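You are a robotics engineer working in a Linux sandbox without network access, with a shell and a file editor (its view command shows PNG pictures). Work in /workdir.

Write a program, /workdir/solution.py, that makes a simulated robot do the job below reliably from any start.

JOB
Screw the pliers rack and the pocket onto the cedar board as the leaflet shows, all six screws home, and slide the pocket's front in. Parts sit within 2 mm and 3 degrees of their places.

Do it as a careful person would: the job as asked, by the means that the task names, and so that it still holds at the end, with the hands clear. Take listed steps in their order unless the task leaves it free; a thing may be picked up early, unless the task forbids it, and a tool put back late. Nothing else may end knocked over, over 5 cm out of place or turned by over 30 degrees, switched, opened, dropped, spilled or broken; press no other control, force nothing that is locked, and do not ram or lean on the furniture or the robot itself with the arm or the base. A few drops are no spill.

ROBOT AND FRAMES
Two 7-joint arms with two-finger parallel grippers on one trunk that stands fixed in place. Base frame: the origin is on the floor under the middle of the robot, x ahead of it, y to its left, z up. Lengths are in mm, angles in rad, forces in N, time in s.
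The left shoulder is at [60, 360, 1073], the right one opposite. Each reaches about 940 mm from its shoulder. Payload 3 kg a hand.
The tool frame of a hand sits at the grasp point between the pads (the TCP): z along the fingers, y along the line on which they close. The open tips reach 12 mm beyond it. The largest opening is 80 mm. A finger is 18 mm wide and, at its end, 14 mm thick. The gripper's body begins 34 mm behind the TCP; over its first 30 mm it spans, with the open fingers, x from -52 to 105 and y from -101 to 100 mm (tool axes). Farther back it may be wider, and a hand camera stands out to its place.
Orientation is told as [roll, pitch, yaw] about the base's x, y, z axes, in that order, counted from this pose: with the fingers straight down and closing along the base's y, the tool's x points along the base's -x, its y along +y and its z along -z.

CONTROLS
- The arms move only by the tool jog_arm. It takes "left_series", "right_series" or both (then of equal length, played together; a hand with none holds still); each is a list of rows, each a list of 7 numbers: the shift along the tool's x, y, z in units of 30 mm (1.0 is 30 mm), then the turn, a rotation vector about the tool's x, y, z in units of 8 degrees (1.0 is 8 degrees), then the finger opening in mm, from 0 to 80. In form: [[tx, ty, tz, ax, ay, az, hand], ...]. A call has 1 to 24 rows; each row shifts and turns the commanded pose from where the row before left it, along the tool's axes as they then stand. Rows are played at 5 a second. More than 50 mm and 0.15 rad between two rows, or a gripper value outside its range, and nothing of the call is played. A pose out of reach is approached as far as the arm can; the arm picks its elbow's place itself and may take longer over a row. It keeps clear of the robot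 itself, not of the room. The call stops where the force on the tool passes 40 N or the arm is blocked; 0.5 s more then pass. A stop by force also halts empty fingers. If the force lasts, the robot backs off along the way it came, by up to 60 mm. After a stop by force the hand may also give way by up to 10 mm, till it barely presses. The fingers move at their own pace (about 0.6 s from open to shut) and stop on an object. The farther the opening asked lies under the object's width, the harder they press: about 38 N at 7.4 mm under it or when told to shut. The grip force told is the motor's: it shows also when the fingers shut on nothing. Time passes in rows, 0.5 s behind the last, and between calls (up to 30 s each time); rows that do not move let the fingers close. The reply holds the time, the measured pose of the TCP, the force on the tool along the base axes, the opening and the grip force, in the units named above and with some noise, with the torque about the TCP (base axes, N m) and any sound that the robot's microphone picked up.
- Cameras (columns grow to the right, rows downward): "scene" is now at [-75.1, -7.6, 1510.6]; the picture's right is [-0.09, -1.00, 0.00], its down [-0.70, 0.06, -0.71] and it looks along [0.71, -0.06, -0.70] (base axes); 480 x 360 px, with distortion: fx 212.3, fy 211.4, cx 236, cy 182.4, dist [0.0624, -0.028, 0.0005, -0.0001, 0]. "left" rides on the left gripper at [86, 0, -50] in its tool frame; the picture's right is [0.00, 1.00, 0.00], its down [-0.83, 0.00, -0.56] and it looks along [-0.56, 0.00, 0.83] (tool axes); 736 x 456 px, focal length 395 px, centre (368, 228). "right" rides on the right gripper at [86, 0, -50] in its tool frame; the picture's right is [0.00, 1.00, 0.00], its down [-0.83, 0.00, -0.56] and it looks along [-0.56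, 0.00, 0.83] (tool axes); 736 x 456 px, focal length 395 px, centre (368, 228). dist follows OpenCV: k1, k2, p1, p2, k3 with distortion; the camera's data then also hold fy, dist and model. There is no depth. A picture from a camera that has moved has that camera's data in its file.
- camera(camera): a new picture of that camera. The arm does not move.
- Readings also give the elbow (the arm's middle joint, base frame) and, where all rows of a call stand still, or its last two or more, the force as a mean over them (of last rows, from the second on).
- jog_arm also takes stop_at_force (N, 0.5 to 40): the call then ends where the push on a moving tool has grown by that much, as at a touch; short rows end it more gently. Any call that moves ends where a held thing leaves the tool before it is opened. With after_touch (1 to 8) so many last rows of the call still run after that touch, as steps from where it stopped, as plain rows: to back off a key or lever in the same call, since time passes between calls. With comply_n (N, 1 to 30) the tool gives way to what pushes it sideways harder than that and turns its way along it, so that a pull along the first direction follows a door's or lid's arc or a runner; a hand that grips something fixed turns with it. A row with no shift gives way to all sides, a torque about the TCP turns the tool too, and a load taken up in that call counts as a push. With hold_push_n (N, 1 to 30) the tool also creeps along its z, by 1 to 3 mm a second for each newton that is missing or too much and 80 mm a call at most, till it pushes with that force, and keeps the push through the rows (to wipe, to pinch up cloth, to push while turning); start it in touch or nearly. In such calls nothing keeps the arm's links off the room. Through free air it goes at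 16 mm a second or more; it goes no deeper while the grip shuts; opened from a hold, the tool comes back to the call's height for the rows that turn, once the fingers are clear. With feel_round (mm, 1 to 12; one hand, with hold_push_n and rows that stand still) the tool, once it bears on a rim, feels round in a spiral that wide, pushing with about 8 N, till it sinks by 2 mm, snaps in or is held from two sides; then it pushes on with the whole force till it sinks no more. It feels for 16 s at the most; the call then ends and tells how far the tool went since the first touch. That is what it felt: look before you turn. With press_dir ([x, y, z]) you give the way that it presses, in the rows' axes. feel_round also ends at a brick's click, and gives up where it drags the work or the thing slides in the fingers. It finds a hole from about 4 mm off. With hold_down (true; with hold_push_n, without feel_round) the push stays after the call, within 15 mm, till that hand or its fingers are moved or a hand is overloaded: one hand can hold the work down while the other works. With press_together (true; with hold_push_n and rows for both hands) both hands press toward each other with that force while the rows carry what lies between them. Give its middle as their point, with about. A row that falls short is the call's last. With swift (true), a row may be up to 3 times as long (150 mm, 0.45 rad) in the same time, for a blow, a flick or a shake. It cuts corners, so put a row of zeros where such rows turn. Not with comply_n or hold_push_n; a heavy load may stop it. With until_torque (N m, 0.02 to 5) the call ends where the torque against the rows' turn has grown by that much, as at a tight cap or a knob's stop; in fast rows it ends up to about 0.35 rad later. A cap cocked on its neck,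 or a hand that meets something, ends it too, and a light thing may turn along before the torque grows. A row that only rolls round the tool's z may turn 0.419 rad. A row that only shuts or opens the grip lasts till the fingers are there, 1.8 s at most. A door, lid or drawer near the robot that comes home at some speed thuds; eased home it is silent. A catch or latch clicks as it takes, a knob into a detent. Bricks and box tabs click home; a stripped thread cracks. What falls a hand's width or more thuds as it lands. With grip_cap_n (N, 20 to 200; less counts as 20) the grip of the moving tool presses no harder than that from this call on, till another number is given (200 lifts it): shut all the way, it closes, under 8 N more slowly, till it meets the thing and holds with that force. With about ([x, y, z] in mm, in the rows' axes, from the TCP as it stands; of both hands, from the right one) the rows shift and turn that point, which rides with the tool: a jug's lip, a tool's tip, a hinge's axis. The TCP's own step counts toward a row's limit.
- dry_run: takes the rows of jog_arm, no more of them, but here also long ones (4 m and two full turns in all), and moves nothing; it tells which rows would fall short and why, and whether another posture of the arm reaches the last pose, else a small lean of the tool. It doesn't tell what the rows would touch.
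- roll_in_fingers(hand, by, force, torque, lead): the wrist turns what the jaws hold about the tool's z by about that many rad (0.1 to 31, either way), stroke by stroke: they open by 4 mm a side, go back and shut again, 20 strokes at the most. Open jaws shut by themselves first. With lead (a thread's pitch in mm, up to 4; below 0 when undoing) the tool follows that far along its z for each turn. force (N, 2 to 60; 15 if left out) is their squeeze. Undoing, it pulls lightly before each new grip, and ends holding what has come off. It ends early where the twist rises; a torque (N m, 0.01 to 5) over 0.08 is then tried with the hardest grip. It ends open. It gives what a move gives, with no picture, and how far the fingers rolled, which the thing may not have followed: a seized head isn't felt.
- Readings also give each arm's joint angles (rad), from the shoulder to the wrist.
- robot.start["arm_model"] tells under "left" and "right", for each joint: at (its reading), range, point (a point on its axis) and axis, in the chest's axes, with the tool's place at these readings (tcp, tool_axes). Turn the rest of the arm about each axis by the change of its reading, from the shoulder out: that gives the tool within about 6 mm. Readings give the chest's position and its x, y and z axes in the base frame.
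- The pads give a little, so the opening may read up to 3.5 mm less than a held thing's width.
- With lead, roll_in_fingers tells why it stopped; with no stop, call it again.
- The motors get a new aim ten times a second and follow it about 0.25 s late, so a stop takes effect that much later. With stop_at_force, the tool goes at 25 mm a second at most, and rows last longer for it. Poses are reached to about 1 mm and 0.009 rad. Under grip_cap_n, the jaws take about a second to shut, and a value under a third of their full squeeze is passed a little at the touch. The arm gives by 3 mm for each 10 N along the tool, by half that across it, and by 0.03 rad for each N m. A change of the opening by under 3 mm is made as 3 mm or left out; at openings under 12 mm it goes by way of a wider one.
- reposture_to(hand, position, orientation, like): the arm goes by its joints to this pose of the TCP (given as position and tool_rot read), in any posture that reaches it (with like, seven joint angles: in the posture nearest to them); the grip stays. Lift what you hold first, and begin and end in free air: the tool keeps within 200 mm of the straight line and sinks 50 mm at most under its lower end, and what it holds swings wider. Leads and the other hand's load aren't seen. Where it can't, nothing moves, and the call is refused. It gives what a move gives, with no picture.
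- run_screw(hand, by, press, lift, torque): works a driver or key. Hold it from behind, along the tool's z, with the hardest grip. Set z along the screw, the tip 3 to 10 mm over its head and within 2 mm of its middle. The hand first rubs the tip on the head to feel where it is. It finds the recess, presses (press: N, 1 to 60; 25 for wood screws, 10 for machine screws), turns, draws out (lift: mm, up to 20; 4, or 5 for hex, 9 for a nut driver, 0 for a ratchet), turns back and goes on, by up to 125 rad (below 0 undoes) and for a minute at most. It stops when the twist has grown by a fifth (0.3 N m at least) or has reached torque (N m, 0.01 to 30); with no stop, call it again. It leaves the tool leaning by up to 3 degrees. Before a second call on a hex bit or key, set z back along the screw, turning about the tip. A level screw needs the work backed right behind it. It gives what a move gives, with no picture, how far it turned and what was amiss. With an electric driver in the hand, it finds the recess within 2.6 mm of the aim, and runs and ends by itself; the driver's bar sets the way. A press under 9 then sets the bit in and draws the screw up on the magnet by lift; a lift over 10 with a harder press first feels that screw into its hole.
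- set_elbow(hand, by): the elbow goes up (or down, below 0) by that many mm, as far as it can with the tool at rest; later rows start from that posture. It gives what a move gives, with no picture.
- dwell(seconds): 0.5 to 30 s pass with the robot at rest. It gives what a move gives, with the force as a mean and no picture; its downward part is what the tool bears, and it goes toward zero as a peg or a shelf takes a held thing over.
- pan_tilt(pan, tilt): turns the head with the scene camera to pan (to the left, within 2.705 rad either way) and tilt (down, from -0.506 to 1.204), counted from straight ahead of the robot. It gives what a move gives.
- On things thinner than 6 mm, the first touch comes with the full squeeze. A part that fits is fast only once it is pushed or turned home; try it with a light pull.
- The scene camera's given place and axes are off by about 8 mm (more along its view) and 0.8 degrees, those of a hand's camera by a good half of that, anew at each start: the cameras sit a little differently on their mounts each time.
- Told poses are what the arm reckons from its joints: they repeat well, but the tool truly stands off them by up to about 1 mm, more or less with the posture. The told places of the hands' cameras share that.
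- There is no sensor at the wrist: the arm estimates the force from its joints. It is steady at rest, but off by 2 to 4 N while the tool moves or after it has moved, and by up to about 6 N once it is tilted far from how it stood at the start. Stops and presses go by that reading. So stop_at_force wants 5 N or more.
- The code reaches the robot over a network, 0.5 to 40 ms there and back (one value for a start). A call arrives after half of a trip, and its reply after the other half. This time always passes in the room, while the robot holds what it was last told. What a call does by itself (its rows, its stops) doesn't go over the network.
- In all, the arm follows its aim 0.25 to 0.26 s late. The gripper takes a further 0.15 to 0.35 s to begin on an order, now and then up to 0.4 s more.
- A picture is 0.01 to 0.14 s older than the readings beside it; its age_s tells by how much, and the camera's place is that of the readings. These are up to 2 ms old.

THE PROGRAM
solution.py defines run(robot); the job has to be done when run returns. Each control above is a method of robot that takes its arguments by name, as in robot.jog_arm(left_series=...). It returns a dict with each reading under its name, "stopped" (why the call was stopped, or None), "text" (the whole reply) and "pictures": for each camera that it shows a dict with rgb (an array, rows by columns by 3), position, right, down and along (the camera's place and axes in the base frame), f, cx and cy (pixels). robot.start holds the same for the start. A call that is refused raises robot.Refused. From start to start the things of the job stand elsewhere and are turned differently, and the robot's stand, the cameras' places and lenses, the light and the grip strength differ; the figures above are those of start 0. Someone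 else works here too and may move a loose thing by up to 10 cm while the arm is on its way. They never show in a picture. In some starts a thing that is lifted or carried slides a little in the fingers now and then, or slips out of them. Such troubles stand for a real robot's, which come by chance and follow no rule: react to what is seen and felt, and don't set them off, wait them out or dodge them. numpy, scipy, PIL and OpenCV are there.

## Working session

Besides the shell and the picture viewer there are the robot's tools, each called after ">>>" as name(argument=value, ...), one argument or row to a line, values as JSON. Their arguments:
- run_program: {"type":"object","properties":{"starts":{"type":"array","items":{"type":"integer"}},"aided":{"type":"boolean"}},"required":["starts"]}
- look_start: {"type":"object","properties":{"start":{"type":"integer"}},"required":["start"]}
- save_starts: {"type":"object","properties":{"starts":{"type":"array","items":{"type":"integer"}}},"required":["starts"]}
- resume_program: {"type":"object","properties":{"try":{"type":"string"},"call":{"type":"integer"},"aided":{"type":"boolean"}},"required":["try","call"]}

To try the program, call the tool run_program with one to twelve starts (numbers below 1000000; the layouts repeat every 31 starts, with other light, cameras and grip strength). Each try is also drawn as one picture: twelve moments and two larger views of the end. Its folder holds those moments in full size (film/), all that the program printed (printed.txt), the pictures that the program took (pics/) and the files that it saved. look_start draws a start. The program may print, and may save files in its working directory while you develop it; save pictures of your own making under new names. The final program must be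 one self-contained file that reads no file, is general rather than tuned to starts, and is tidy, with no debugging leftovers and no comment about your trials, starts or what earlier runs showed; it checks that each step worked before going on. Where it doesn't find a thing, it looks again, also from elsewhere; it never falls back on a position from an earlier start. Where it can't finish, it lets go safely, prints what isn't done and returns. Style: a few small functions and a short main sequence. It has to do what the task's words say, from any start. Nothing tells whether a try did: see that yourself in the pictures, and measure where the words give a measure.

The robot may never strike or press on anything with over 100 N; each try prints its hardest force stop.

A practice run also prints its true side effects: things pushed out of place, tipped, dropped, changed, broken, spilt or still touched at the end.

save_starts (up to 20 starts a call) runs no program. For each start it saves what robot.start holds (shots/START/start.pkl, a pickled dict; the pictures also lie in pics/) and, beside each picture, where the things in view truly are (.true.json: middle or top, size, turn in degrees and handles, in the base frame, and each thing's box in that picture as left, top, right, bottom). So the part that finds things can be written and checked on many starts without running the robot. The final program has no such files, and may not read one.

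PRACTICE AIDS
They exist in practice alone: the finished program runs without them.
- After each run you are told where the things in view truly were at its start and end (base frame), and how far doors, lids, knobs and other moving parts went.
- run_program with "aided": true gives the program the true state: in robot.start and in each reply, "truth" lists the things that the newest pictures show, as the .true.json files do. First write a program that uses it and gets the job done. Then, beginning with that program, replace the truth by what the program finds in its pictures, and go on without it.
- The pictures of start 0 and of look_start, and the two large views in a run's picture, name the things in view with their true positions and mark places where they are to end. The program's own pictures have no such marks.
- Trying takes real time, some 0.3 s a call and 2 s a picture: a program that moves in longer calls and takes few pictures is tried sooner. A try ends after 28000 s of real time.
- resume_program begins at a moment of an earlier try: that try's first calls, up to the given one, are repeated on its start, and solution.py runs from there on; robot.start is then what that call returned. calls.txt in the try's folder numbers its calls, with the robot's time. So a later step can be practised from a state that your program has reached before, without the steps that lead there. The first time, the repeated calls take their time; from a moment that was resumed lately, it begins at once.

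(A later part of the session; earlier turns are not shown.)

View /workdir/pics/m.png

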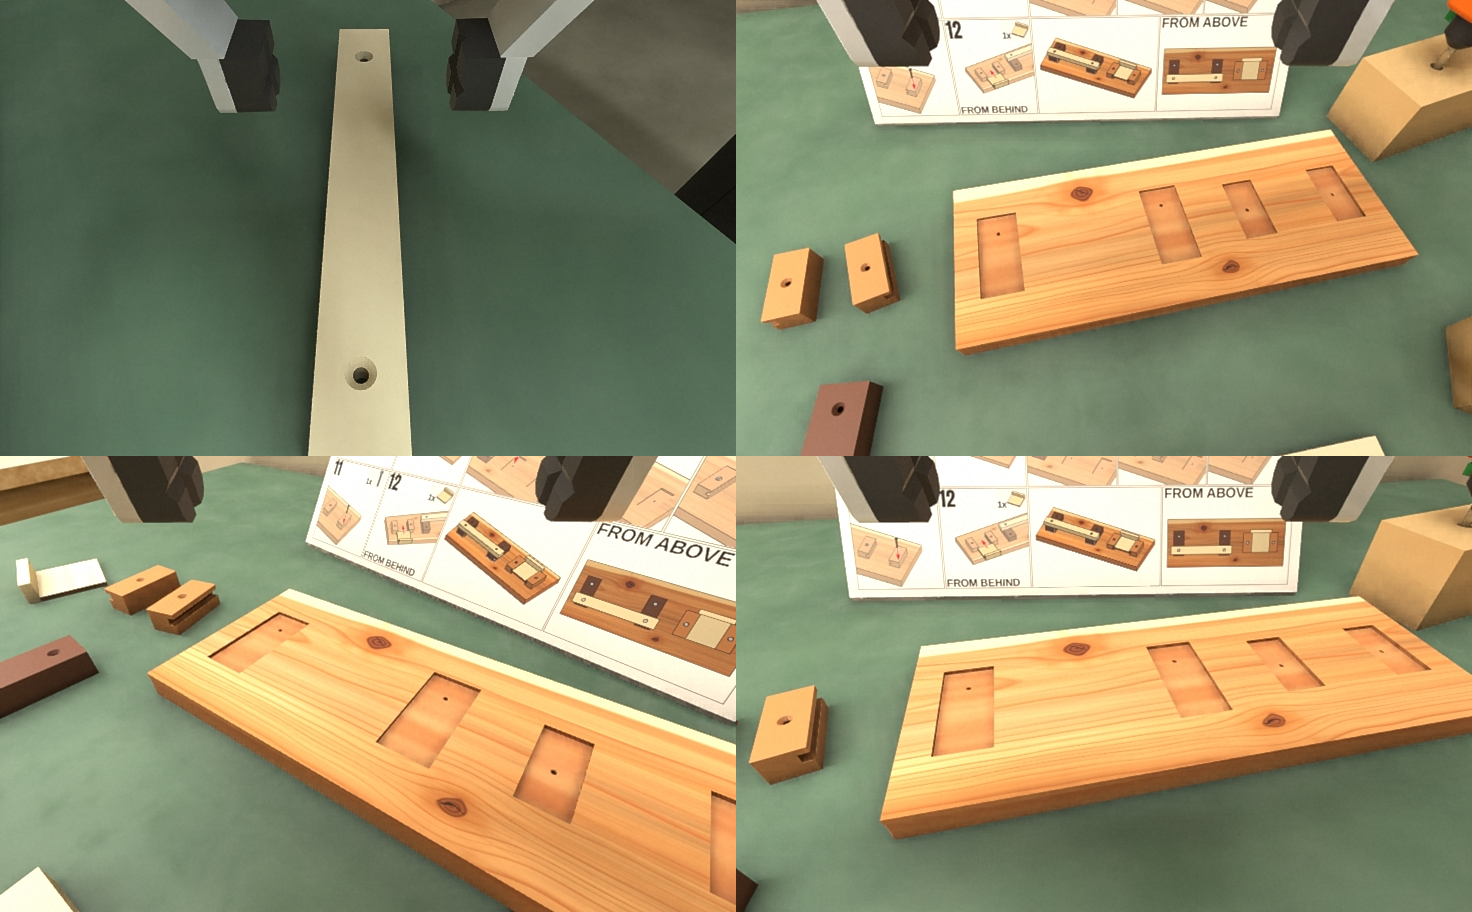

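```bash
cd /workdir/dev; ls; wc -l p*.py; cat p1.py
```

```text
ba.py
build.sh
cal_run.py
dbg.py
ed.py
fake.py
fixed21.pkl
go.sh
hue.py
kin.py
last.py
layouts.py
lib0.py
lk.py
m1.py
m2.py
m3.py
mont.py
p1.py
p1_old.py
p2.py
p3.py
p4.py
p5.py
picks.py
picks2.py
sum.py
t.sh
t3.py
t_bar.py
t_d3.py
t_drv.py
t_drv2.py
t_find.py
t_head.py
t_head2.py
t_piv.py
t_piv2.py
t_plan.py
t_tip.py
tr.sh
trace.txt
tv.py
vis0.py
x1.py
  478 p1.py
  269 p1_old.py
  134 p2.py
  163 p3.py
  298 p4.py
  395 p5.py
   15 picks.py
   24 picks2.py
 1776 total
"""Builds the holder board of the leaflet: pliers rack, pocket and the pocket's front.

Poses are 4x4 matrices in the base frame (mm, rad). A part's frame lies in the middle of its
underside with x along its length; the board's x runs from the rack to the pocket.
"""
import itertools

import cv2
import numpy as np
from numpy.linalg import inv, norm
from scipy.optimize import least_squares
from scipy.spatial import ConvexHull
from scipy.spatial.transform import Rotation

TABLE = 740.0
CARRY = TABLE + 95
DRIVER_GRIP = 196.0
QUARTER = np.pi / 2
UP = np.array([0.0, 0.0, 1.0])
DOWN = np.diag([-1.0, 1.0, -1.0, 1.0])


class Setback(Exception):
    """A step has not worked."""


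def require(condition, complaint):
    if not condition:
        raise Setback(complaint)


# ---------------------------------------------------------------- poses

def frame(x=0.0, y=0.0, z=0.0, yaw=0.0, pitch=0.0, roll=0.0):
    pose = np.eye(4)
    pose[:3, :3] = Rotation.from_euler('xyz', [roll, pitch, yaw]).as_matrix()
    pose[:3, 3] = x, y, z
    return pose


def hand_at(point, yaw=0.0, tilt=0.0):
    """Tool pose with the fingers down, turned by yaw and leaning forward by tilt."""
    return frame(*point, yaw, -tilt) @ DOWN


def apply(pose, points):
    return np.asarray(points, float) @ pose[:3, :3].T + pose[:3, 3]


def raised(pose, height):
    return frame(z=height) @ pose


def yaw_of(pose):
    return np.arctan2(-pose[0, 1], pose[1, 1])


def wrap(angle):
    return (angle + np.pi) % (2 * np.pi) - np.pi


def apart(a, b):
    """Distance and angle between two poses."""
    return norm(a[:3, 3] - b[:3, 3]), Rotation.from_matrix(a[:3, :3].T @ b[:3, :3]).magnitude()


# ---------------------------------------------------------------- shapes of the things

def box(length, width, top, x=0.0, y=0.0, bottom=0.0):
    return np.array([[x - length / 2, y - width / 2, bottom], [x + length / 2, y + width / 2, top]])


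def corners(solid):
    return np.array(list(itertools.product(*solid.T)))


def outline(solid):
    return [(a, b) for a, b in itertools.combinations(corners(solid), 2) if (a != b).sum() == 1]


def circle(x, z, radius):
    points = [(x + radius * np.cos(a), radius * np.sin(a), z) for a in np.linspace(0, 2 * np.pi, 17)]
    return list(zip(points, points[1:]))


class Shape:
    """A thing's edges as points with directions, the boxes it fills, and the tint of its upper face."""

    def __init__(self, name, solids, lines, tint=None, spacing=3.0, face=None, mark=None):
        self.name, self.solids, self.tint, self.mark = name, solids, tint, mark
        self.bounds = np.array([np.min(solids, axis=(0, 1)), np.max(solids, axis=(0, 1))])
        self.size, self.pivot = self.bounds[1] - self.bounds[0], self.bounds.mean(0)
        self.face = self.bounds[1, 2] if face is None else face
        points, directions = [], []
        for a, b in np.array(lines, float):
            count = max(1, int(norm(b - a) / spacing))
            points += [a + (b - a) * (i + 0.5) / count for i in range(count)]
            directions += [(b - a) / norm(b - a)] * count
        self.points, self.directions = np.array(points), np.array(directions)


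def plain_shape(name, solid, tint, holes=()):
    rims = [line for x in holes for line in circle(x, solid[1, 2], 4.2)]
    return Shape(name, [solid], outline(solid) + rims, tint, mark=Shape(name, [solid], rims) if holes else None)


def board_shape():
    recesses = [box(33, 73, 19, x, bottom=16) for x in (-145, -5)]
    recesses += [box(27, 57, 19, x, bottom=16) for x in (66, 146)]
    solids = [box(360, 140, 16)]
    for low, high in recesses:
        x, width = (low[0] + high[0]) / 2, high[0] - low[0]
        solids += [box(width + 8, 4, 19, x, y) for y in (low[1] - 2, high[1] + 2)]
        solids += [box(4, 2 * high[1], 19, side) for side in (low[0] - 2, high[0] + 2)]
    solids += [box(360, 30, 19, y=y) for y in (-55, 55)] + [box(16, 140, 19, x) for x in (-172, 172)]
    lines = [line for solid in [box(360, 140, 19)] + recesses for line in outline(solid)]
    return Shape('board', solids, lines, REDWOOD, spacing=4.0)


def block_shape():
    """The groove runs along the side toward -y."""
    body, groove = box(56, 26, 20), box(56, 6.3, 15.8, y=-9.85, bottom=9.2)
    solids = [box(56, 26, 9.2), box(56, 26, 20, bottom=15.8), box(56, 19.7, 20, y=3.15)]
    notch = [(a, b) for a, b in outline(groove) if a[1] > -12 or a[2] == b[2]]
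    lips = Shape('groove', [body], [((-24, -13, z), (24, -13, z)) for z in (9.2, 15.8)])
    return Shape('grooved block', solids, outline(body) + notch + circle(0, 20, 4.2), REDWOOD, 2.0, mark=lips)


def front_shape():
    plate, lip = box(56, 65, 5, x=-5), box(10, 65, 20, x=28)
    return Shape('pocket front', [plate, lip], outline(plate) + outline(lip), PALE, face=5)


def driver_shape():
    """The electric driver from its tip up: the outline that the holding hand sees, the red bar toward -x."""
    lines = [((-16.5, y, 120), (-16.5, y, 214)) for y in (-20.65, 20.65)] + [((-19.05, -14, 112.85), (-19.05, 14, 112.85))]
    lines += [((-29.75, y, 106), (-20, y, 106)) for y in (-4, 4)] + [((-29.75, -2.5, 96.55), (-29.75, 2.5, 96.55))] * 7
    driver = Shape('driver', [box(37, 37, 220, bottom=114), box(14, 8, 106, x=-22, bottom=98)], lines, spacing=2.0)
    driver.pivot = np.array([0, 0, 210])
    return driver


# Tints against the table's colour, as logarithms: red over green, green over blue, and red alone.
REDWOOD, WALNUT, PALE, TAN = (0.53, 0.27, 0.75), (0.57, 0.04, 0.15), (0.23, -0.04, 0.85), (0.39, 0.15, 0.65)
STEEL, GREEN = (0.26, -0.09, 0.3), (0, 0, -0.1)

BOARD, BLOCK, FRONT, DRIVER = board_shape(), block_shape(), front_shape(), driver_shape()
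SPACER = plain_shape('spacer', box(72, 32, 20), WALNUT, holes=[20])
BAR = plain_shape('pliers bar', box(186, 24, 14), PALE, holes=[-70, 70])
STAND = plain_shape('screw stand', box(90, 60, 28), TAN)
HOLDER = plain_shape('tool block', box(190, 70, 70), TAN, holes=[-42, 42])
PILOTS = np.array([[-145, 20, 16], [-5, 20, 16], [66, 0, 16], [146, 0, 16]], float)
NOWHERE = frame(-5000)


class Thing:
    """A thing of the job. It rides on its carrier (the board, a hand) if it has one."""

    def __init__(self, shape, pose=NOWHERE):
        self.shape, self.screwed, self.last_seen, self.known = shape, [], None, shape not in (SPACER, BLOCK)
        self.put(pose)

    def put(self, pose, carrier=None):
        self.carrier, self.local = carrier, pose if carrier is None else inv(carrier.pose) @ pose

    def lose(self):
        """Forgets where it is and which way round it lies."""
        self.last_seen, self.known = self.middle, self.shape not in (SPACER, BLOCK)
        self.put(NOWHERE)

    @property
    def pose(self):
        return self.local if self.carrier is None else self.carrier.pose @ self.local

    @property
    def middle(self):
        return apply(self.pose, self.shape.bounds.mean(0))

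    @property
    def points(self):
        return apply(self.pose, self.shape.points)

    @property
    def top(self):
        return self.points[:, 2].max()

    def distance(self, points):
        """How far these points lie outside its footprint (below 0 inside)."""
        low, high = self.shape.bounds[:, :2]
        local = apply(inv(self.pose), points)[..., :2]
        beyond = np.maximum(low - local, local - high)
        return norm(beyond.clip(0), axis=-1) + beyond.max(-1).clip(None, 0)

    def gap(self, other):
        return min(self.distance(other.points).min(), other.distance(self.points).min())


# ---------------------------------------------------------------- pictures

def nominal_mount():
    mount, lean = np.eye(4), np.arctan2(0.5613, 0.8277)
    mount[:3] = [[0, -np.cos(lean), -np.sin(lean), 86], [1, 0, 0, 0], [0, -np.sin(lean), np.cos(lean), -50]]
    return mount


def told_tool(picture):
    """The tool pose that goes with the camera place told in a picture."""
    camera = frame(*picture['position'])
    camera[:3, :3] = Rotation.from_matrix(np.column_stack([picture[k] for k in ('right', 'down', 'along')])).as_matrix()
    return camera @ inv(nominal_mount())


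def table_colour(picture):
    """The colour of the green table top in a picture that shows much of it."""
    rgb = cv2.blur(np.asarray(picture['rgb'], np.float32), (5, 5)) + 6
    redness = np.log(rgb[..., 0] / rgb[..., 1])
    return np.median(rgb[redness < np.percentile(redness, 10) + 0.06], axis=0)


class View:
    """A picture of a hand's camera. The fingers and the known things hide parts of it."""

    def __init__(self, picture, arm, things):
        self.arm, self.tool, self.things, self.focal = arm, arm.pose, things, picture['f']
        self.centre = np.array([picture['cx'], picture['cy']]) - 0.5
        self.image = cv2.GaussianBlur(np.asarray(picture['rgb'], np.float32), (0, 0), 0.7)
        self.fingers = [box(24, 34, 14, y=side * (arm.opening / 2 + 15), bottom=-40) for side in (-1, 1)]

    @property
    def camera(self):
        return self.tool @ self.arm.mount

    def project(self, points):
        local = apply(inv(self.camera), points)
        return self.centre + self.focal * local[..., :2] / np.maximum(local[..., 2:], 1.0)

    def on_plane(self, pixels, height):
        """The points at that height which these pixels show."""
        flat = (np.asarray(pixels, float) - self.centre) / self.focal
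        rays = np.concatenate([flat, np.ones_like(flat[..., :1])], -1) @ self.camera[:3, :3].T
        return self.camera[:3, 3] + rays * (height - self.camera[2, 3]) / np.minimum(rays[..., 2:], -0.05)

    def sample(self, pixels):
        pixels = pixels.astype(np.float32)
        return cv2.remap(self.image, pixels[..., 0], pixels[..., 1], cv2.INTER_LINEAR, borderMode=cv2.BORDER_REPLICATE)

    def likeness(self, points, tint):
        """How well the colours at a grid of points agree with a tint (0 to 1)."""
        rgb = self.sample(self.project(points))
        logs = np.log((rgb + 6) / self.arm.table_colour)
        misfit = np.dstack([-np.diff(logs), logs[..., 0]]) - tint
        overexposed = (rgb[..., [0, 1, 0]] > 240) & (misfit < 0)
        return np.exp(-((misfit / np.where(overexposed, 3, 1) / [0.14, 0.18, 0.6]) ** 2).sum(-1))

    def pieces(self, thing):
        """The thing and what is mounted on it: their poses in its frame and their shapes."""
        return [(np.eye(4), thing.shape)] + [(part.local, part.shape) for part in self.things if part.carrier is thing]

    def shows(self, points, thing=None, place=None):
        """Which points lie in the picture with nothing in front of them, with that thing taken to be at place."""
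        pixels = self.project(points)
        seen = np.all((pixels > 4) & (pixels < np.array(self.image.shape[1::-1]) - 5), axis=-1)
        others = [(other.pose, other.shape.solids) for other in self.things
                  if thing is None or thing not in (other, other.carrier)]
        own = [(place @ local, shape.solids) for local, shape in self.pieces(thing)] if thing else []
        for pose, solids in [(self.tool, self.fingers), *others, *own]:
            eye = apply(inv(pose), self.camera[:3, 3])
            rays = apply(inv(pose), points) - eye + 1e-9
            for low, high in solids:
                a, b = (low + 0.2 - eye) / rays, (high - 0.2 - eye) / rays
                seen &= np.minimum(a, b).max(-1).clip(0) > np.minimum(np.maximum(a, b).min(-1), 1)
        return seen


def grid(pose, half, step):
    """Points of the plane z = 0 of pose, in rows along its x."""
    x, y = np.meshgrid(*[step * np.arange(-(h // step), h // step + 1) for h in np.broadcast_to(half, 2)], indexing='ij')
    return apply(pose, np.dstack([x, y, 0 * x]))


def edge_profiles(view, thing, pose, free, reach, mark=None):
    """For each visible edge point: the contrast along its normal, and how a change of pose shifts it."""
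    shape, pieces = thing.shape, [(np.eye(4), mark)] if mark else view.pieces(thing)
    points = np.vstack([apply(local, piece.points) for local, piece in pieces])
    directions = np.vstack([piece.directions @ local[:3, :3].T for local, piece in pieces])
    seen = view.shows(apply(pose, points), thing, pose)
    require(seen.sum() >= 10, f'the {shape.name} is not in view')
    points = points[seen]
    pixels = view.project(apply(pose, points))
    along = view.project(apply(pose, points + 0.5 * directions[seen])) - pixels
    normals = along[:, ::-1] * [-1, 1] / (norm(along, axis=1, keepdims=True) + 1e-9)
    units = {name: 1.0 if name in 'xyz' else 2 / shape.size.max() for name in free}
    pivot = frame(*shape.pivot)

    def changed(change):
        return pose @ pivot @ frame(**{n: c * units[n] for n, c in zip(free, change)}) @ inv(pivot)

    shifts = np.stack([((view.project(apply(changed(0.1 * e), points)) - pixels) * normals).sum(1) / 0.1
                       for e in np.eye(len(free))], axis=1)
    span = int(2 * min(np.abs(shifts).sum(1).max() * reach, 150)) + 10
    line = pixels[:, None] + normals[:, None] * (np.arange(-span, span + 1) / 2)[:, None]
    colour = sum(view.sample(line + side * normals[:, None, ::-1] * [-1, 1]) for side in (-1, 0, 1)) / 3
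    slope = norm(colour[:, 2:] - colour[:, :-2], axis=2)
    return slope / (norm(colour[:, span], axis=1, keepdims=True) + 60), shifts, changed


def search_pose(view, thing, pose, free, reach):
    """The pose, within reach (mm), at which the most edges of the thing meet contrast."""
    contrast, shifts, changed = edge_profiles(view, thing, pose, free, reach)
    count = int(np.clip(reach * np.abs(shifts).max() / 1.5, 3, 12))
    width = max(1.0, reach * np.abs(shifts).max() / count)
    merit = cv2.dilate(contrast / (contrast + 0.04), np.ones((1, 2 * int(width / 1.5) + 1)))
    merit = cv2.GaussianBlur(merit, (0, 1), width)
    changes = np.array(list(itertools.product(np.linspace(-reach, reach, 2 * count + 1), repeat=len(free))), np.float32)
    some = np.arange(0, len(shifts), 1 + len(shifts) // 220)
    columns = (2 * changes @ shifts[some].T.astype(np.float32) + merit.shape[1] / 2).astype(np.int32)
    return changed(changes[merit[some, columns.clip(0, merit.shape[1] - 1)].sum(1).argmax()])


def refine_pose(view, thing, pose, free, window):
    """One least-squares step onto the nearest edges; also gives the share of edge points that met one."""
    contrast, shifts, changed = edge_profiles(view, thing, pose, free, 0)
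    offsets = (np.arange(contrast.shape[1]) - contrast.shape[1] // 2) / 2
    left, mid, right = contrast[:, :-2], contrast[:, 1:-1], contrast[:, 2:]
    peaks = (mid >= left) & (mid > right) & (np.abs(offsets[1:-1]) <= window)
    best = (mid * peaks / (1 + (offsets[1:-1] / window) ** 2)).argmax(1)
    left, mid, right, peaks = (a[np.arange(len(best)), best] for a in (left, mid, right, peaks))
    gaps = offsets[1:-1][best] + peaks * (right - left) / 4 / (2 * mid - left - right + 1e-9)
    trust, change = peaks * mid / (mid + 0.04), np.zeros(len(free))
    for _ in range(6):
        weights = trust / (1 + ((gaps - shifts @ change) / (window / 3)) ** 2)
        change = np.linalg.solve((shifts.T * weights) @ shifts + 0.3 * np.eye(len(free)), shifts.T @ (weights * gaps))
    return changed(change), np.mean(peaks & (mid > 0.018) & (np.abs(gaps - shifts @ change) < 1.0))


FLAT = ('x', 'y', 'yaw')
ANYHOW = ('x', 'y', 'z', 'yaw', 'pitch', 'roll')


def fit(view, thing, reach=4.0, free=FLAT, fine=None, start=None):
    """Lays the thing's edges onto the picture. Gives the pose and the match (0 to 1)."""
    pose = thing.pose if start is None else start
    try:
        while reach > 1.0:
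            pose = search_pose(view, thing, pose, free, reach)
            reach /= 3.5
        for window in (3.0, 2.0, 1.5):
            pose, match = refine_pose(view, thing, pose, fine or free, window)
    except Setback:
        return pose, 0.0
    return pose, match


def face_of(shape, pose):
    """A grid of points on the upper face of a thing at that pose."""
    return grid(pose @ frame(z=shape.face), 0.4 * shape.size[:2], shape.size[1] / 8)


def share_shown(view, thing, pose):
    return view.shows(face_of(thing.shape, pose), thing, pose).mean()


def tint_match(view, thing, pose):
    """How well the visible upper face of the thing, at that pose, has its tint."""
    points = face_of(thing.shape, pose)
    seen = view.shows(points, thing, pose)
    return view.likeness(points, thing.shape.tint)[seen].mean() if seen.any() else 0.0


def confirm(view, thing, reach=6.0):
    """Corrects the thing's pose by the view; False if the view does not show it there."""
    if thing.shape is BOARD:
        pose, match = fit(view, thing, reach, fine=('z', *FLAT), start=raised(thing.pose, TABLE - thing.pose[2, 3]))
    else:
        pose, match = fit(view, thing, reach)
    tint = tint_match(view, thing, pose)
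    log('confirm', thing.shape.name, desc(pose)[:4], np.round([*apart(pose, thing.pose), match, tint], 2))
    if match < 0.45 or match + tint < 0.9:
        return False
    thing.put(pose, thing.carrier)
    return True


def expect(view, thing, reach=6.0):
    """As confirm, but a thing that is not there counts as lost."""
    if not confirm(view, thing, reach):
        thing.lose()
        raise Setback(f'the {thing.shape.name} is not where it was seen')


def mark_contrast(view, thing, pose):
    """How clearly the part's hole or groove shows where that pose would have it."""
    try:
        contrast = edge_profiles(view, thing, pose, FLAT, 0, thing.shape.mark)[0]
    except Setback:
        return 0.0
    middle = contrast.shape[1] // 2
    return contrast[:, middle - 3:middle + 4].max(1).mean()


def patches(view, shape, table):
    """Poses on the table at which a patch has the shape's tint and size, the best first."""
    step = max(2.5, shape.size[1] / 12)
    points = grid(frame(760, view.tool[1, 3], TABLE + shape.face), (260, 480), step)
    likeness = view.likeness(points, shape.tint) * view.shows(points) * (table.margin(points) > -20)
    spread = grid(np.eye(4), norm(shape.size[:2]) / 2 + 5 * step, step)
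    yaws, scores = np.linspace(-np.pi, 0, 36, endpoint=False), []
    for yaw in yaws:
        distance = Thing(shape, frame(yaw=yaw)).distance(spread) / step
        inside, around = (0.5 - distance).clip(0, 1), (distance > 1) & (distance < 4)
        scores.append(cv2.filter2D(likeness, -1, inside / inside.sum() - around / around.sum(),
                                   borderType=cv2.BORDER_CONSTANT))
    score, turn = np.max(scores, axis=0), np.argmax(scores, axis=0)
    peaks = np.argwhere((score > 0.25) & (score == cv2.dilate(score, np.ones((11, 11)))))
    return [(score[i, j], frame(*points[i, j, :2], TABLE, yaws[turn[i, j]]))
            for i, j in sorted(peaks, key=lambda peak: -score[tuple(peak)])[:4]]


def sightings(view, thing, table):
    """Poses at which the view shows such a thing on the table, each with its merit."""
    found = []
    for score, pose in patches(view, thing.shape, table):
        turns = range(4) if thing.shape is FRONT else (0, 2)
        pose, match = max((fit(view, thing, 10, start=pose @ frame(yaw=QUARTER * k)) for k in turns), key=lambda f: f[1])
        if match > 0.45 and score + match > 1.05 and tint_match(view, thing, pose) > 0.3:
            found.append((score + match, pose))
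    return found


class Table:
    """The part of the table top that has been seen."""

    def __init__(self):
        self.seen, self.edges = np.empty((0, 2)), None

    def extend(self, view):
        points = grid(frame(750, 0, TABLE), (350, 800), 8)
        green = (view.likeness(points, GREEN) > 0.35) & view.shows(points)
        green = cv2.morphologyEx(green.astype(np.uint8), cv2.MORPH_OPEN, np.ones((4, 4)))
        _, labels, stats, _ = cv2.connectedComponentsWithStats(green)
        require(len(stats) > 1, 'the table is not in view')
        hull = ConvexHull(np.vstack([self.seen, points[labels == 1 + stats[1:, cv2.CC_STAT_AREA].argmax(), :2]]))
        self.seen, self.edges = hull.points[hull.vertices], hull.equations

    def margin(self, points):
        """How far these points lie inside its edges."""
        return -(np.asarray(points)[..., :2] @ self.edges[:, :2].T + self.edges[:, 2]).max(-1)


def pilot_pixel(view, guess):
    """Where the picture shows a pilot hole, a dark dot near that point; None if there is none."""
    points = grid(frame(*guess), 7, 0.2)
    if not view.shows(points[::70, ::70] + 4 * UP).all():
        return None
    red = view.sample(view.project(points))[..., 0]
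    smooth = cv2.GaussianBlur(np.log(red + 10), (0, 0), 5)
    xx, yy, xy = (cv2.Sobel(smooth, -1, *order)[14:-14, 14:-14] for order in ((2, 0), (0, 2), (1, 1)))
    hollow = (xx + yy) / 2 - np.hypot((xx - yy) / 2, xy)
    if hollow.max() < 0.006:
        return None
    i, j = np.unravel_index(hollow.argmax(), hollow.shape)
    patch, places = red[i:i + 29, j:j + 29], points[i:i + 29, j:j + 29]
    weights = (0.85 * np.median(patch) - patch).clip(1e-6) * (norm(places - places[14, 14], axis=-1) < 2.8)
    return view.project(np.average(places.reshape(-1, 3), axis=0, weights=weights.ravel()))


def head_over(view, mouth):
    """How far a screw's head stands out of that hole; None if the view shows none. Steel is bluer than any wood."""
    wood = np.median(view.sample(view.project(grid(frame(*mouth), 10, 1))), axis=(0, 1)) + 6
    heights, scores = np.arange(-2, 14, 0.25), []
    for height in heights:
        points = grid(frame(*mouth + height * UP), 6, 0.5)
        red, _, blue = ((view.sample(view.project(points)) + 6) / wood).transpose(2, 0, 1)
        steel = (np.log(blue / red) / 0.12).clip(0, 1) * (blue / 0.8).clip(0, 1) ** 4 * (1 - view.likeness(points, GREEN))
        inside = norm(points - points[12, 12], axis=-1) < 4.2
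        scores.append(steel[inside].mean() - steel[~inside].mean())
    log('head', round(max(scores), 2), heights[np.argmax(scores)])
    return heights[np.argmax(scores)] if max(scores) > 0.3 else None
```

```bash
cd /workdir/dev; cat p2.py p3.py
```

```text
# ---------------------------------------------------------------- arms

class Arm:
    """An arm with its gripper and hand camera."""

    def __init__(self, robot, side):
        self.robot, self.side, self.sign = robot, side, 1 if side == 'left' else -1
        self.shoulder = np.array([60.0, 360.0 * self.sign, 1073.0])
        self.rest = hand_at((560, 450 * self.sign, 1080))
        self.grip, self.mount, self.calibrated = 80.0, nominal_mount(), False
        self.note(robot.start)
        self.easy_joints = list(self.joints)
        picture = robot.start['pictures'][side]
        self.camera_shift = frame(*(self.pose - told_tool(picture))[:3, 3])
        self.table_colour = table_colour(picture)

    def note(self, reply):
        roll, pitch, yaw = reply[f'{self.side}_tool_rot']
        self.pose = frame(*reply[f'{self.side}_position'], yaw, pitch, roll) @ DOWN
        self.opening, self.squeeze, self.joints = (reply[f'{self.side}_{key}'] for key in ('opening', 'finger_force', 'joint angles'))
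        return reply

    @property
    def height(self):
        return self.pose[2, 3]

    def holds(self, thing):
        return self.squeeze > 10 and abs(self.opening - thing.width + 0.5) < 3.5

    def bearing(self, point):
        return np.arctan2(*(point[:2] - self.shoulder[:2])[::-1])

    def twist(self, pose):
        """The hand's yaw against the arm's direction, as the wrist has to wind it."""
        middle = -0.79 * self.sign
        return middle + wrap(yaw_of(pose) - self.bearing(pose[:3, 3]) - middle)

    def slack(self, pose):
        """How far (mm) the pose lies within the arm's reach."""
        wrist = apply(pose, [0, 0, -207]) - self.shoulder
        wound = abs(self.twist(pose) + 0.79 * self.sign)
        return min(715 - np.hypot(norm(wrist[:2]) - 88, wrist[2]), 200 * (2.7 - wound))

    def way(self, start, goal, count):
        """Poses from start to goal, the wrist turning the way round that it can."""
        ends = [[*pose[:3, 3], self.twist(pose) + self.bearing(pose[:3, 3]),
                 *Rotation.from_matrix((pose @ DOWN)[:3, :3]).as_euler('xyz')[1::-1]] for pose in (start, goal)]
        return [frame(*numbers) @ DOWN for numbers in np.linspace(*ends, count + 1)[1:]]

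    def steps(self, start, goal, pace):
        angle = sum(apart(a, b)[1] for a, b in itertools.pairwise([start, *self.way(start, goal, 4)]))
        return 1 + int(max(apart(start, goal)[0] / pace, angle / min(0.13, pace / 100)))

    def rows(self, poses):
        changes = [inv(a) @ b for a, b in itertools.pairwise([self.pose, *poses])]
        return [[*(change[:3, 3] / 30).tolist(), *(Rotation.from_matrix(change[:3, :3]).as_rotvec(True) / 8).tolist(),
                 float(self.grip)] for change in changes]

    def jog(self, rows, **options):
        """Plays rows; gives why they were stopped, if they were."""
        for first in range(0, len(rows), 24):
            reply = self.note(self.robot.jog_arm(**{f'{self.side}_series': rows[first:first + 24]}, **options))
            if reply['stopped']:
                return reply['stopped']
        return None

    def probe(self, *goals, pace=40.0, **options):
        """Goes through these poses, pace mm a row, and comes to rest; gives why it was stopped, if it was."""
        poses = [self.pose]
        for goal in goals:
            poses += self.way(poses[-1], goal, self.steps(poses[-1], goal, pace))
        return self.jog(self.rows(poses[1:] + poses[-1:]), **options)

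    def move(self, *goals, **options):
        require(not self.probe(*goals, **options), f'the {self.side} hand has met something')

    def travel(self, goal, height):
        """Goes to a pose at no less than that height on the way."""
        over = [raised(pose, max(0, height - pose[2, 3])) for pose in (self.pose, goal)]
        self.move(*over, goal)
        if apart(self.pose, goal)[0] > 3:
            self.move(goal)
        require(apart(self.pose, goal)[0] < 6, f'the {self.side} hand does not get to its place')

    def settle(self, goal, points, within):
        """Comes to a pose until these points (tool frame) lie that near their places, seen from above."""
        aim = goal
        for _ in range(8):
            self.move(raised(aim, 4), aim, pace=12 if aim is goal else 4)
            misses = apply(goal, points) - apply(self.pose, points)
            log('   settle', misses.mean(0).round(2), np.ptp(misses[:, :2], axis=0).max().round(2))
            if norm(misses[:, :2], axis=1).max() < within:
                return
            askew = np.ptp(misses[:, :2], axis=0).max() > 1.5 * within
            aim = self.way(goal, self.pose, 3)[0] if askew else frame(*0.7 * misses.mean(0)) @ self.pose
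            within += 0.03
        require(np.abs(misses).max() < 2.5, f'the {self.side} hand does not settle at its place')

    @property
    def wound_up(self):
        return abs(self.joints[0]) > 1.6 or abs(self.joints[2]) > 0.9

    def retire(self):
        """Takes the hand aside and, if the elbow has wandered, gives the arm an easy posture again."""
        if apart(self.pose, self.rest)[0] > 10:
            self.travel(self.rest, self.height if self.height > TABLE + 260 else TABLE + 130)
        if self.wound_up:
            self.note(self.robot.reposture_to(hand=self.side, position=self.rest[:3, 3].tolist(),
                                              orientation=[0, 0, 0], like=self.easy_joints))

        self.grip = opening
        self.jog(self.rows([self.pose] * (3 + int(abs(opening - self.opening) / 25))))

    def press(self, force, rows=3, **options):
        """Pushes straight down with that force."""
        down = (-self.pose[2, :3]).tolist()
        return self.jog(self.rows([self.pose] * rows), hold_push_n=force, press_dir=down, **options)

    def look(self, things):
        picture = self.robot.camera(camera=self.side)['pictures'][self.side]
        self.pose = self.camera_shift @ told_tool(picture)
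        return View(picture, self, things)

    def sight(self, target, distance, yaw, tilt=0.0):
        """A pose in reach from which the camera looks at target."""
        for more, lean in itertools.product((0, 50, 100, 200), np.arange(tilt, tilt + 0.5, 0.05)):
            pose = hand_at((0, 0, 0), yaw, lean)
            pose[:3, 3] = target - apply(pose @ self.mount, [0, 0, distance + more])
            if self.slack(pose) > 8 and pose[2, 3] > TABLE + 75:
                return pose
        raise Setback(f'the {self.side} camera cannot be brought to look there')


# ---------------------------------------------------------------- finding the things

PARTS = [BAR, FRONT, SPACER, SPACER, BLOCK, BLOCK]
OUTLOOKS = [(500, 220, 1100), (540, 340, 1060), (560, 140, 1080), (420, 260, 1140)]


class Bench:
    """The robot's two arms and what is known of the table and the things on it."""

    def __init__(self, robot):
        self.robot, self.table, self.outlooks = robot, Table(), itertools.cycle(OUTLOOKS)
        self.arms = self.left, self.right = Arm(robot, 'left'), Arm(robot, 'right')
        self.things = [Thing(shape) for shape in (BOARD, HOLDER, STAND, *PARTS)]
        self.board, self.holder, self.stand = self.things[:3]

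    def all(self, shape):
        return [thing for thing in self.things if thing.shape is shape]

    def loose(self):
        return [thing for thing in self.things if thing.shape in PARTS and thing.carrier is None]

    def held(self, arm):
        return next((thing for thing in self.things if thing.carrier is arm), None)

    def use(self, arm):
        """Gets the other arm out of this one's way."""
        (self.left if arm is self.right else self.right).retire()
        if arm.wound_up:
            arm.retire()
        return arm

    def lost(self):
        return [thing for thing in self.things if thing.local is NOWHERE]

    def part_at(self, *places):
        """The part that is mounted at one of these places of the board, if there is one."""
        return next((part for part in self.things for place in places
                     if part.carrier is self.board and apart(part.local, place)[0] < 5), None)


def move_both(bench, ways, pace=40.0, **options):
    """Takes both hands through their poses in step."""
    poses = [[arm.pose] for arm in bench.arms]
    for goals in zip(*ways):
        count = max(arm.steps(way[-1], goal, pace) for arm, way, goal in zip(bench.arms, poses, goals))
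        for arm, way, goal in zip(bench.arms, poses, goals):
            way += arm.way(way[-1], goal, count)
    series = {f'{arm.side}_series': arm.rows(way[1:] + way[-1:]) for arm, way in zip(bench.arms, poses)}
    for first in range(0, len(poses[0]), 24):
        reply = bench.robot.jog_arm(**{name: rows[first:first + 24] for name, rows in series.items()}, **options)
        for arm in bench.arms:
            arm.note(reply)
        require(not reply['stopped'], f'the hands were stopped: {reply["stopped"]}')


def find_lost(bench, views):
    """Gives the lost things the places where these views show them."""
    for shape in dict.fromkeys(thing.shape for thing in bench.lost()):
        lost = [thing for thing in bench.lost() if thing.shape is shape]
        found = [sighting for view in views for sighting in sightings(view, lost[0], bench.table)]
        for _, pose in sorted(found, key=lambda sighting: -sighting[0]):
            if lost and all(Thing(shape, pose).gap(other) > -6 for other in bench.things if other.carrier is None):
                lost.pop().put(pose)
                log('found', shape.name, desc(pose)[:4], round(_, 2))


def look_at(bench, point, distance, yaw):
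    """A view of that point by the left camera."""
    arm = bench.use(bench.left)
    arm.travel(arm.sight(point, distance, yaw), CARRY + 40)
    return arm.look(bench.things)


def search_near(bench, part):
    """Looks for a dropped part by its edges alone, since it may lie on wood of its own colour."""
    x, y, _ = part.last_seen
    target = np.array([x, y, TABLE + 20])
    views = [look_at(bench, target, 250, bench.left.bearing(target) + turn) for turn in (-0.5, 0.5)]
    levels = {TABLE} | {round(thing.top) for thing in bench.things if thing.distance(target) < 70 and thing.top < TABLE + 55}
    yaws = np.arange(0, 2 * np.pi if part.shape is FRONT else np.pi, 0.32)
    places = grid(frame(x, y), 48, 16).reshape(-1, 3)
    fits = [fit(views[0], part, 11, start=frame(*place + level * UP, yaw))
            for place, level, yaw in itertools.product(places, levels, yaws)]
    twins = [thing for thing in bench.all(part.shape) if thing is not part]
    best = 1.15
    for pose, _ in sorted(fits, key=lambda found: -found[1] * share_shown(views[0], part, found[0]))[:25]:
        for view in views * 2:
            pose = fit(view, part, 2, fine=ANYHOW, start=pose)[0]
        merit = sum(fit(view, part, 0, start=pose)[1] * share_shown(view, part, pose) for view in views)
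        log('near', desc(pose), round(_, 2), round(merit, 2))
        if merit > best and all(twin.distance(pose[:3, 3]) > 0 for twin in twins):
            best = merit
            part.put(pose)


def survey(bench):
    """Checks the places of the known things and finds the others, from one outlook after another."""
    unchecked = [thing for thing in bench.things if thing.carrier is None and thing not in bench.lost()]
    for x, y, z in itertools.islice(bench.outlooks, len(OUTLOOKS)):
        move_both(bench, [[hand_at((x, y * arm.sign, z))] for arm in bench.arms])
        views = [arm.look(bench.things) for arm in bench.arms]
        for view in views:
            bench.table.extend(view)
        for thing in list(unchecked):
            facing = [view for view in views if share_shown(view, thing, thing.pose) > 0.65]
            if facing:
                unchecked.remove(thing)
                if not any(confirm(view, thing) for view in sorted(facing, key=lambda v: apart(v.tool, thing.pose))):
                    thing.lose()
        find_lost(bench, views)
        if not bench.lost():
            return
    for part in bench.lost():
        if part.shape in PARTS and part.last_seen is not None:
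            search_near(bench, part)
    require(not bench.lost(), 'not found: ' + ', '.join(thing.shape.name for thing in bench.lost()))


def calibrate(bench, arm):
    """Works out how the hand's camera sits on its mount, from several looks at the pilot holes."""
    board, arm.mount = bench.board, nominal_mount()
    bench.use(arm)
    target = apply(board.pose, [-55 if arm is bench.left else 50, 10, 16])
    ahead, dots = (arm.bearing(target) + yaw_of(board.pose) + QUARTER) / 2, []
    for turn, distance, tilt in [(0, 340, -0.3), (0.8, 270, 0), (0, 270, 0.25), (-0.8, 270, 0), (0, 210, -0.2)]:
        arm.travel(arm.sight(target, distance, ahead + turn, tilt), 0)
        view = arm.look(bench.things)
        pose, match = fit(view, board, 14, fine=ANYHOW)
        pixels = [pilot_pixel(view, point) for point in apply(pose, PILOTS)] if match > 0.4 else []
        dots += [(view, hole, pixel) for hole, pixel in zip(PILOTS, pixels) if pixel is not None]
    require(len(dots) >= 10, 'the pilot holes of the board are not seen')
    start = board.pose

    def misses(numbers):
        arm.mount = nominal_mount() @ frame(*numbers[:3], *numbers[3:6] / 200)
        board.put(start @ frame(*numbers[6:9], numbers[9] / 200))
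        seen = [(view.on_plane(pixel, board.pose[2, 3] + hole[2]) - apply(board.pose, hole))[:2]
                for view, hole, pixel in dots]
        return np.concatenate([*seen, 0.02 * numbers[:6], 0.2 * numbers[8:9]])

    result = least_squares(misses, least_squares(misses, np.zeros(10), loss='soft_l1').x, loss='cauchy', f_scale=0.25)
    log('calib', arm.side, len(dots), result.x.round(2), np.percentile(np.abs(result.fun[:-7]), [50, 90, 100]).round(2))
    require(np.percentile(np.abs(misses(result.x)), 80) < 0.5, f'the looks of the {arm.side} camera do not agree')
    board.put(raised(board.pose, TABLE - board.pose[2, 3]))
    arm.calibrated = True


def inspect(bench, part):
    """Looks at a spacer or block from both sides to tell which way round it lies."""
    arm, views = bench.use(bench.left), []
    along = wrap(2 * (yaw_of(part.pose) - arm.bearing(part.middle))) / 2 + arm.bearing(part.middle)
    for turn in (-0.7, 0.7) if part.shape is BLOCK else (0,):
        arm.travel(arm.sight(part.middle, 190, along + turn, 0.15 if turn else -0.2), TABLE + 90)
        views.append(arm.look(bench.things))
        expect(views[-1], part, 12)
    poses = [part.pose, part.pose @ frame(yaw=np.pi)]
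    marks = [max(mark_contrast(view, part, pose) for view in views) for pose in poses]
    log('marks', part.shape.name, np.round(marks, 3))
    require(max(marks) > 1.5 * min(marks), f'it is not clear which way round a {part.shape.name} lies')
    part.put(poses[np.argmax(marks)])
    part.known = True
```

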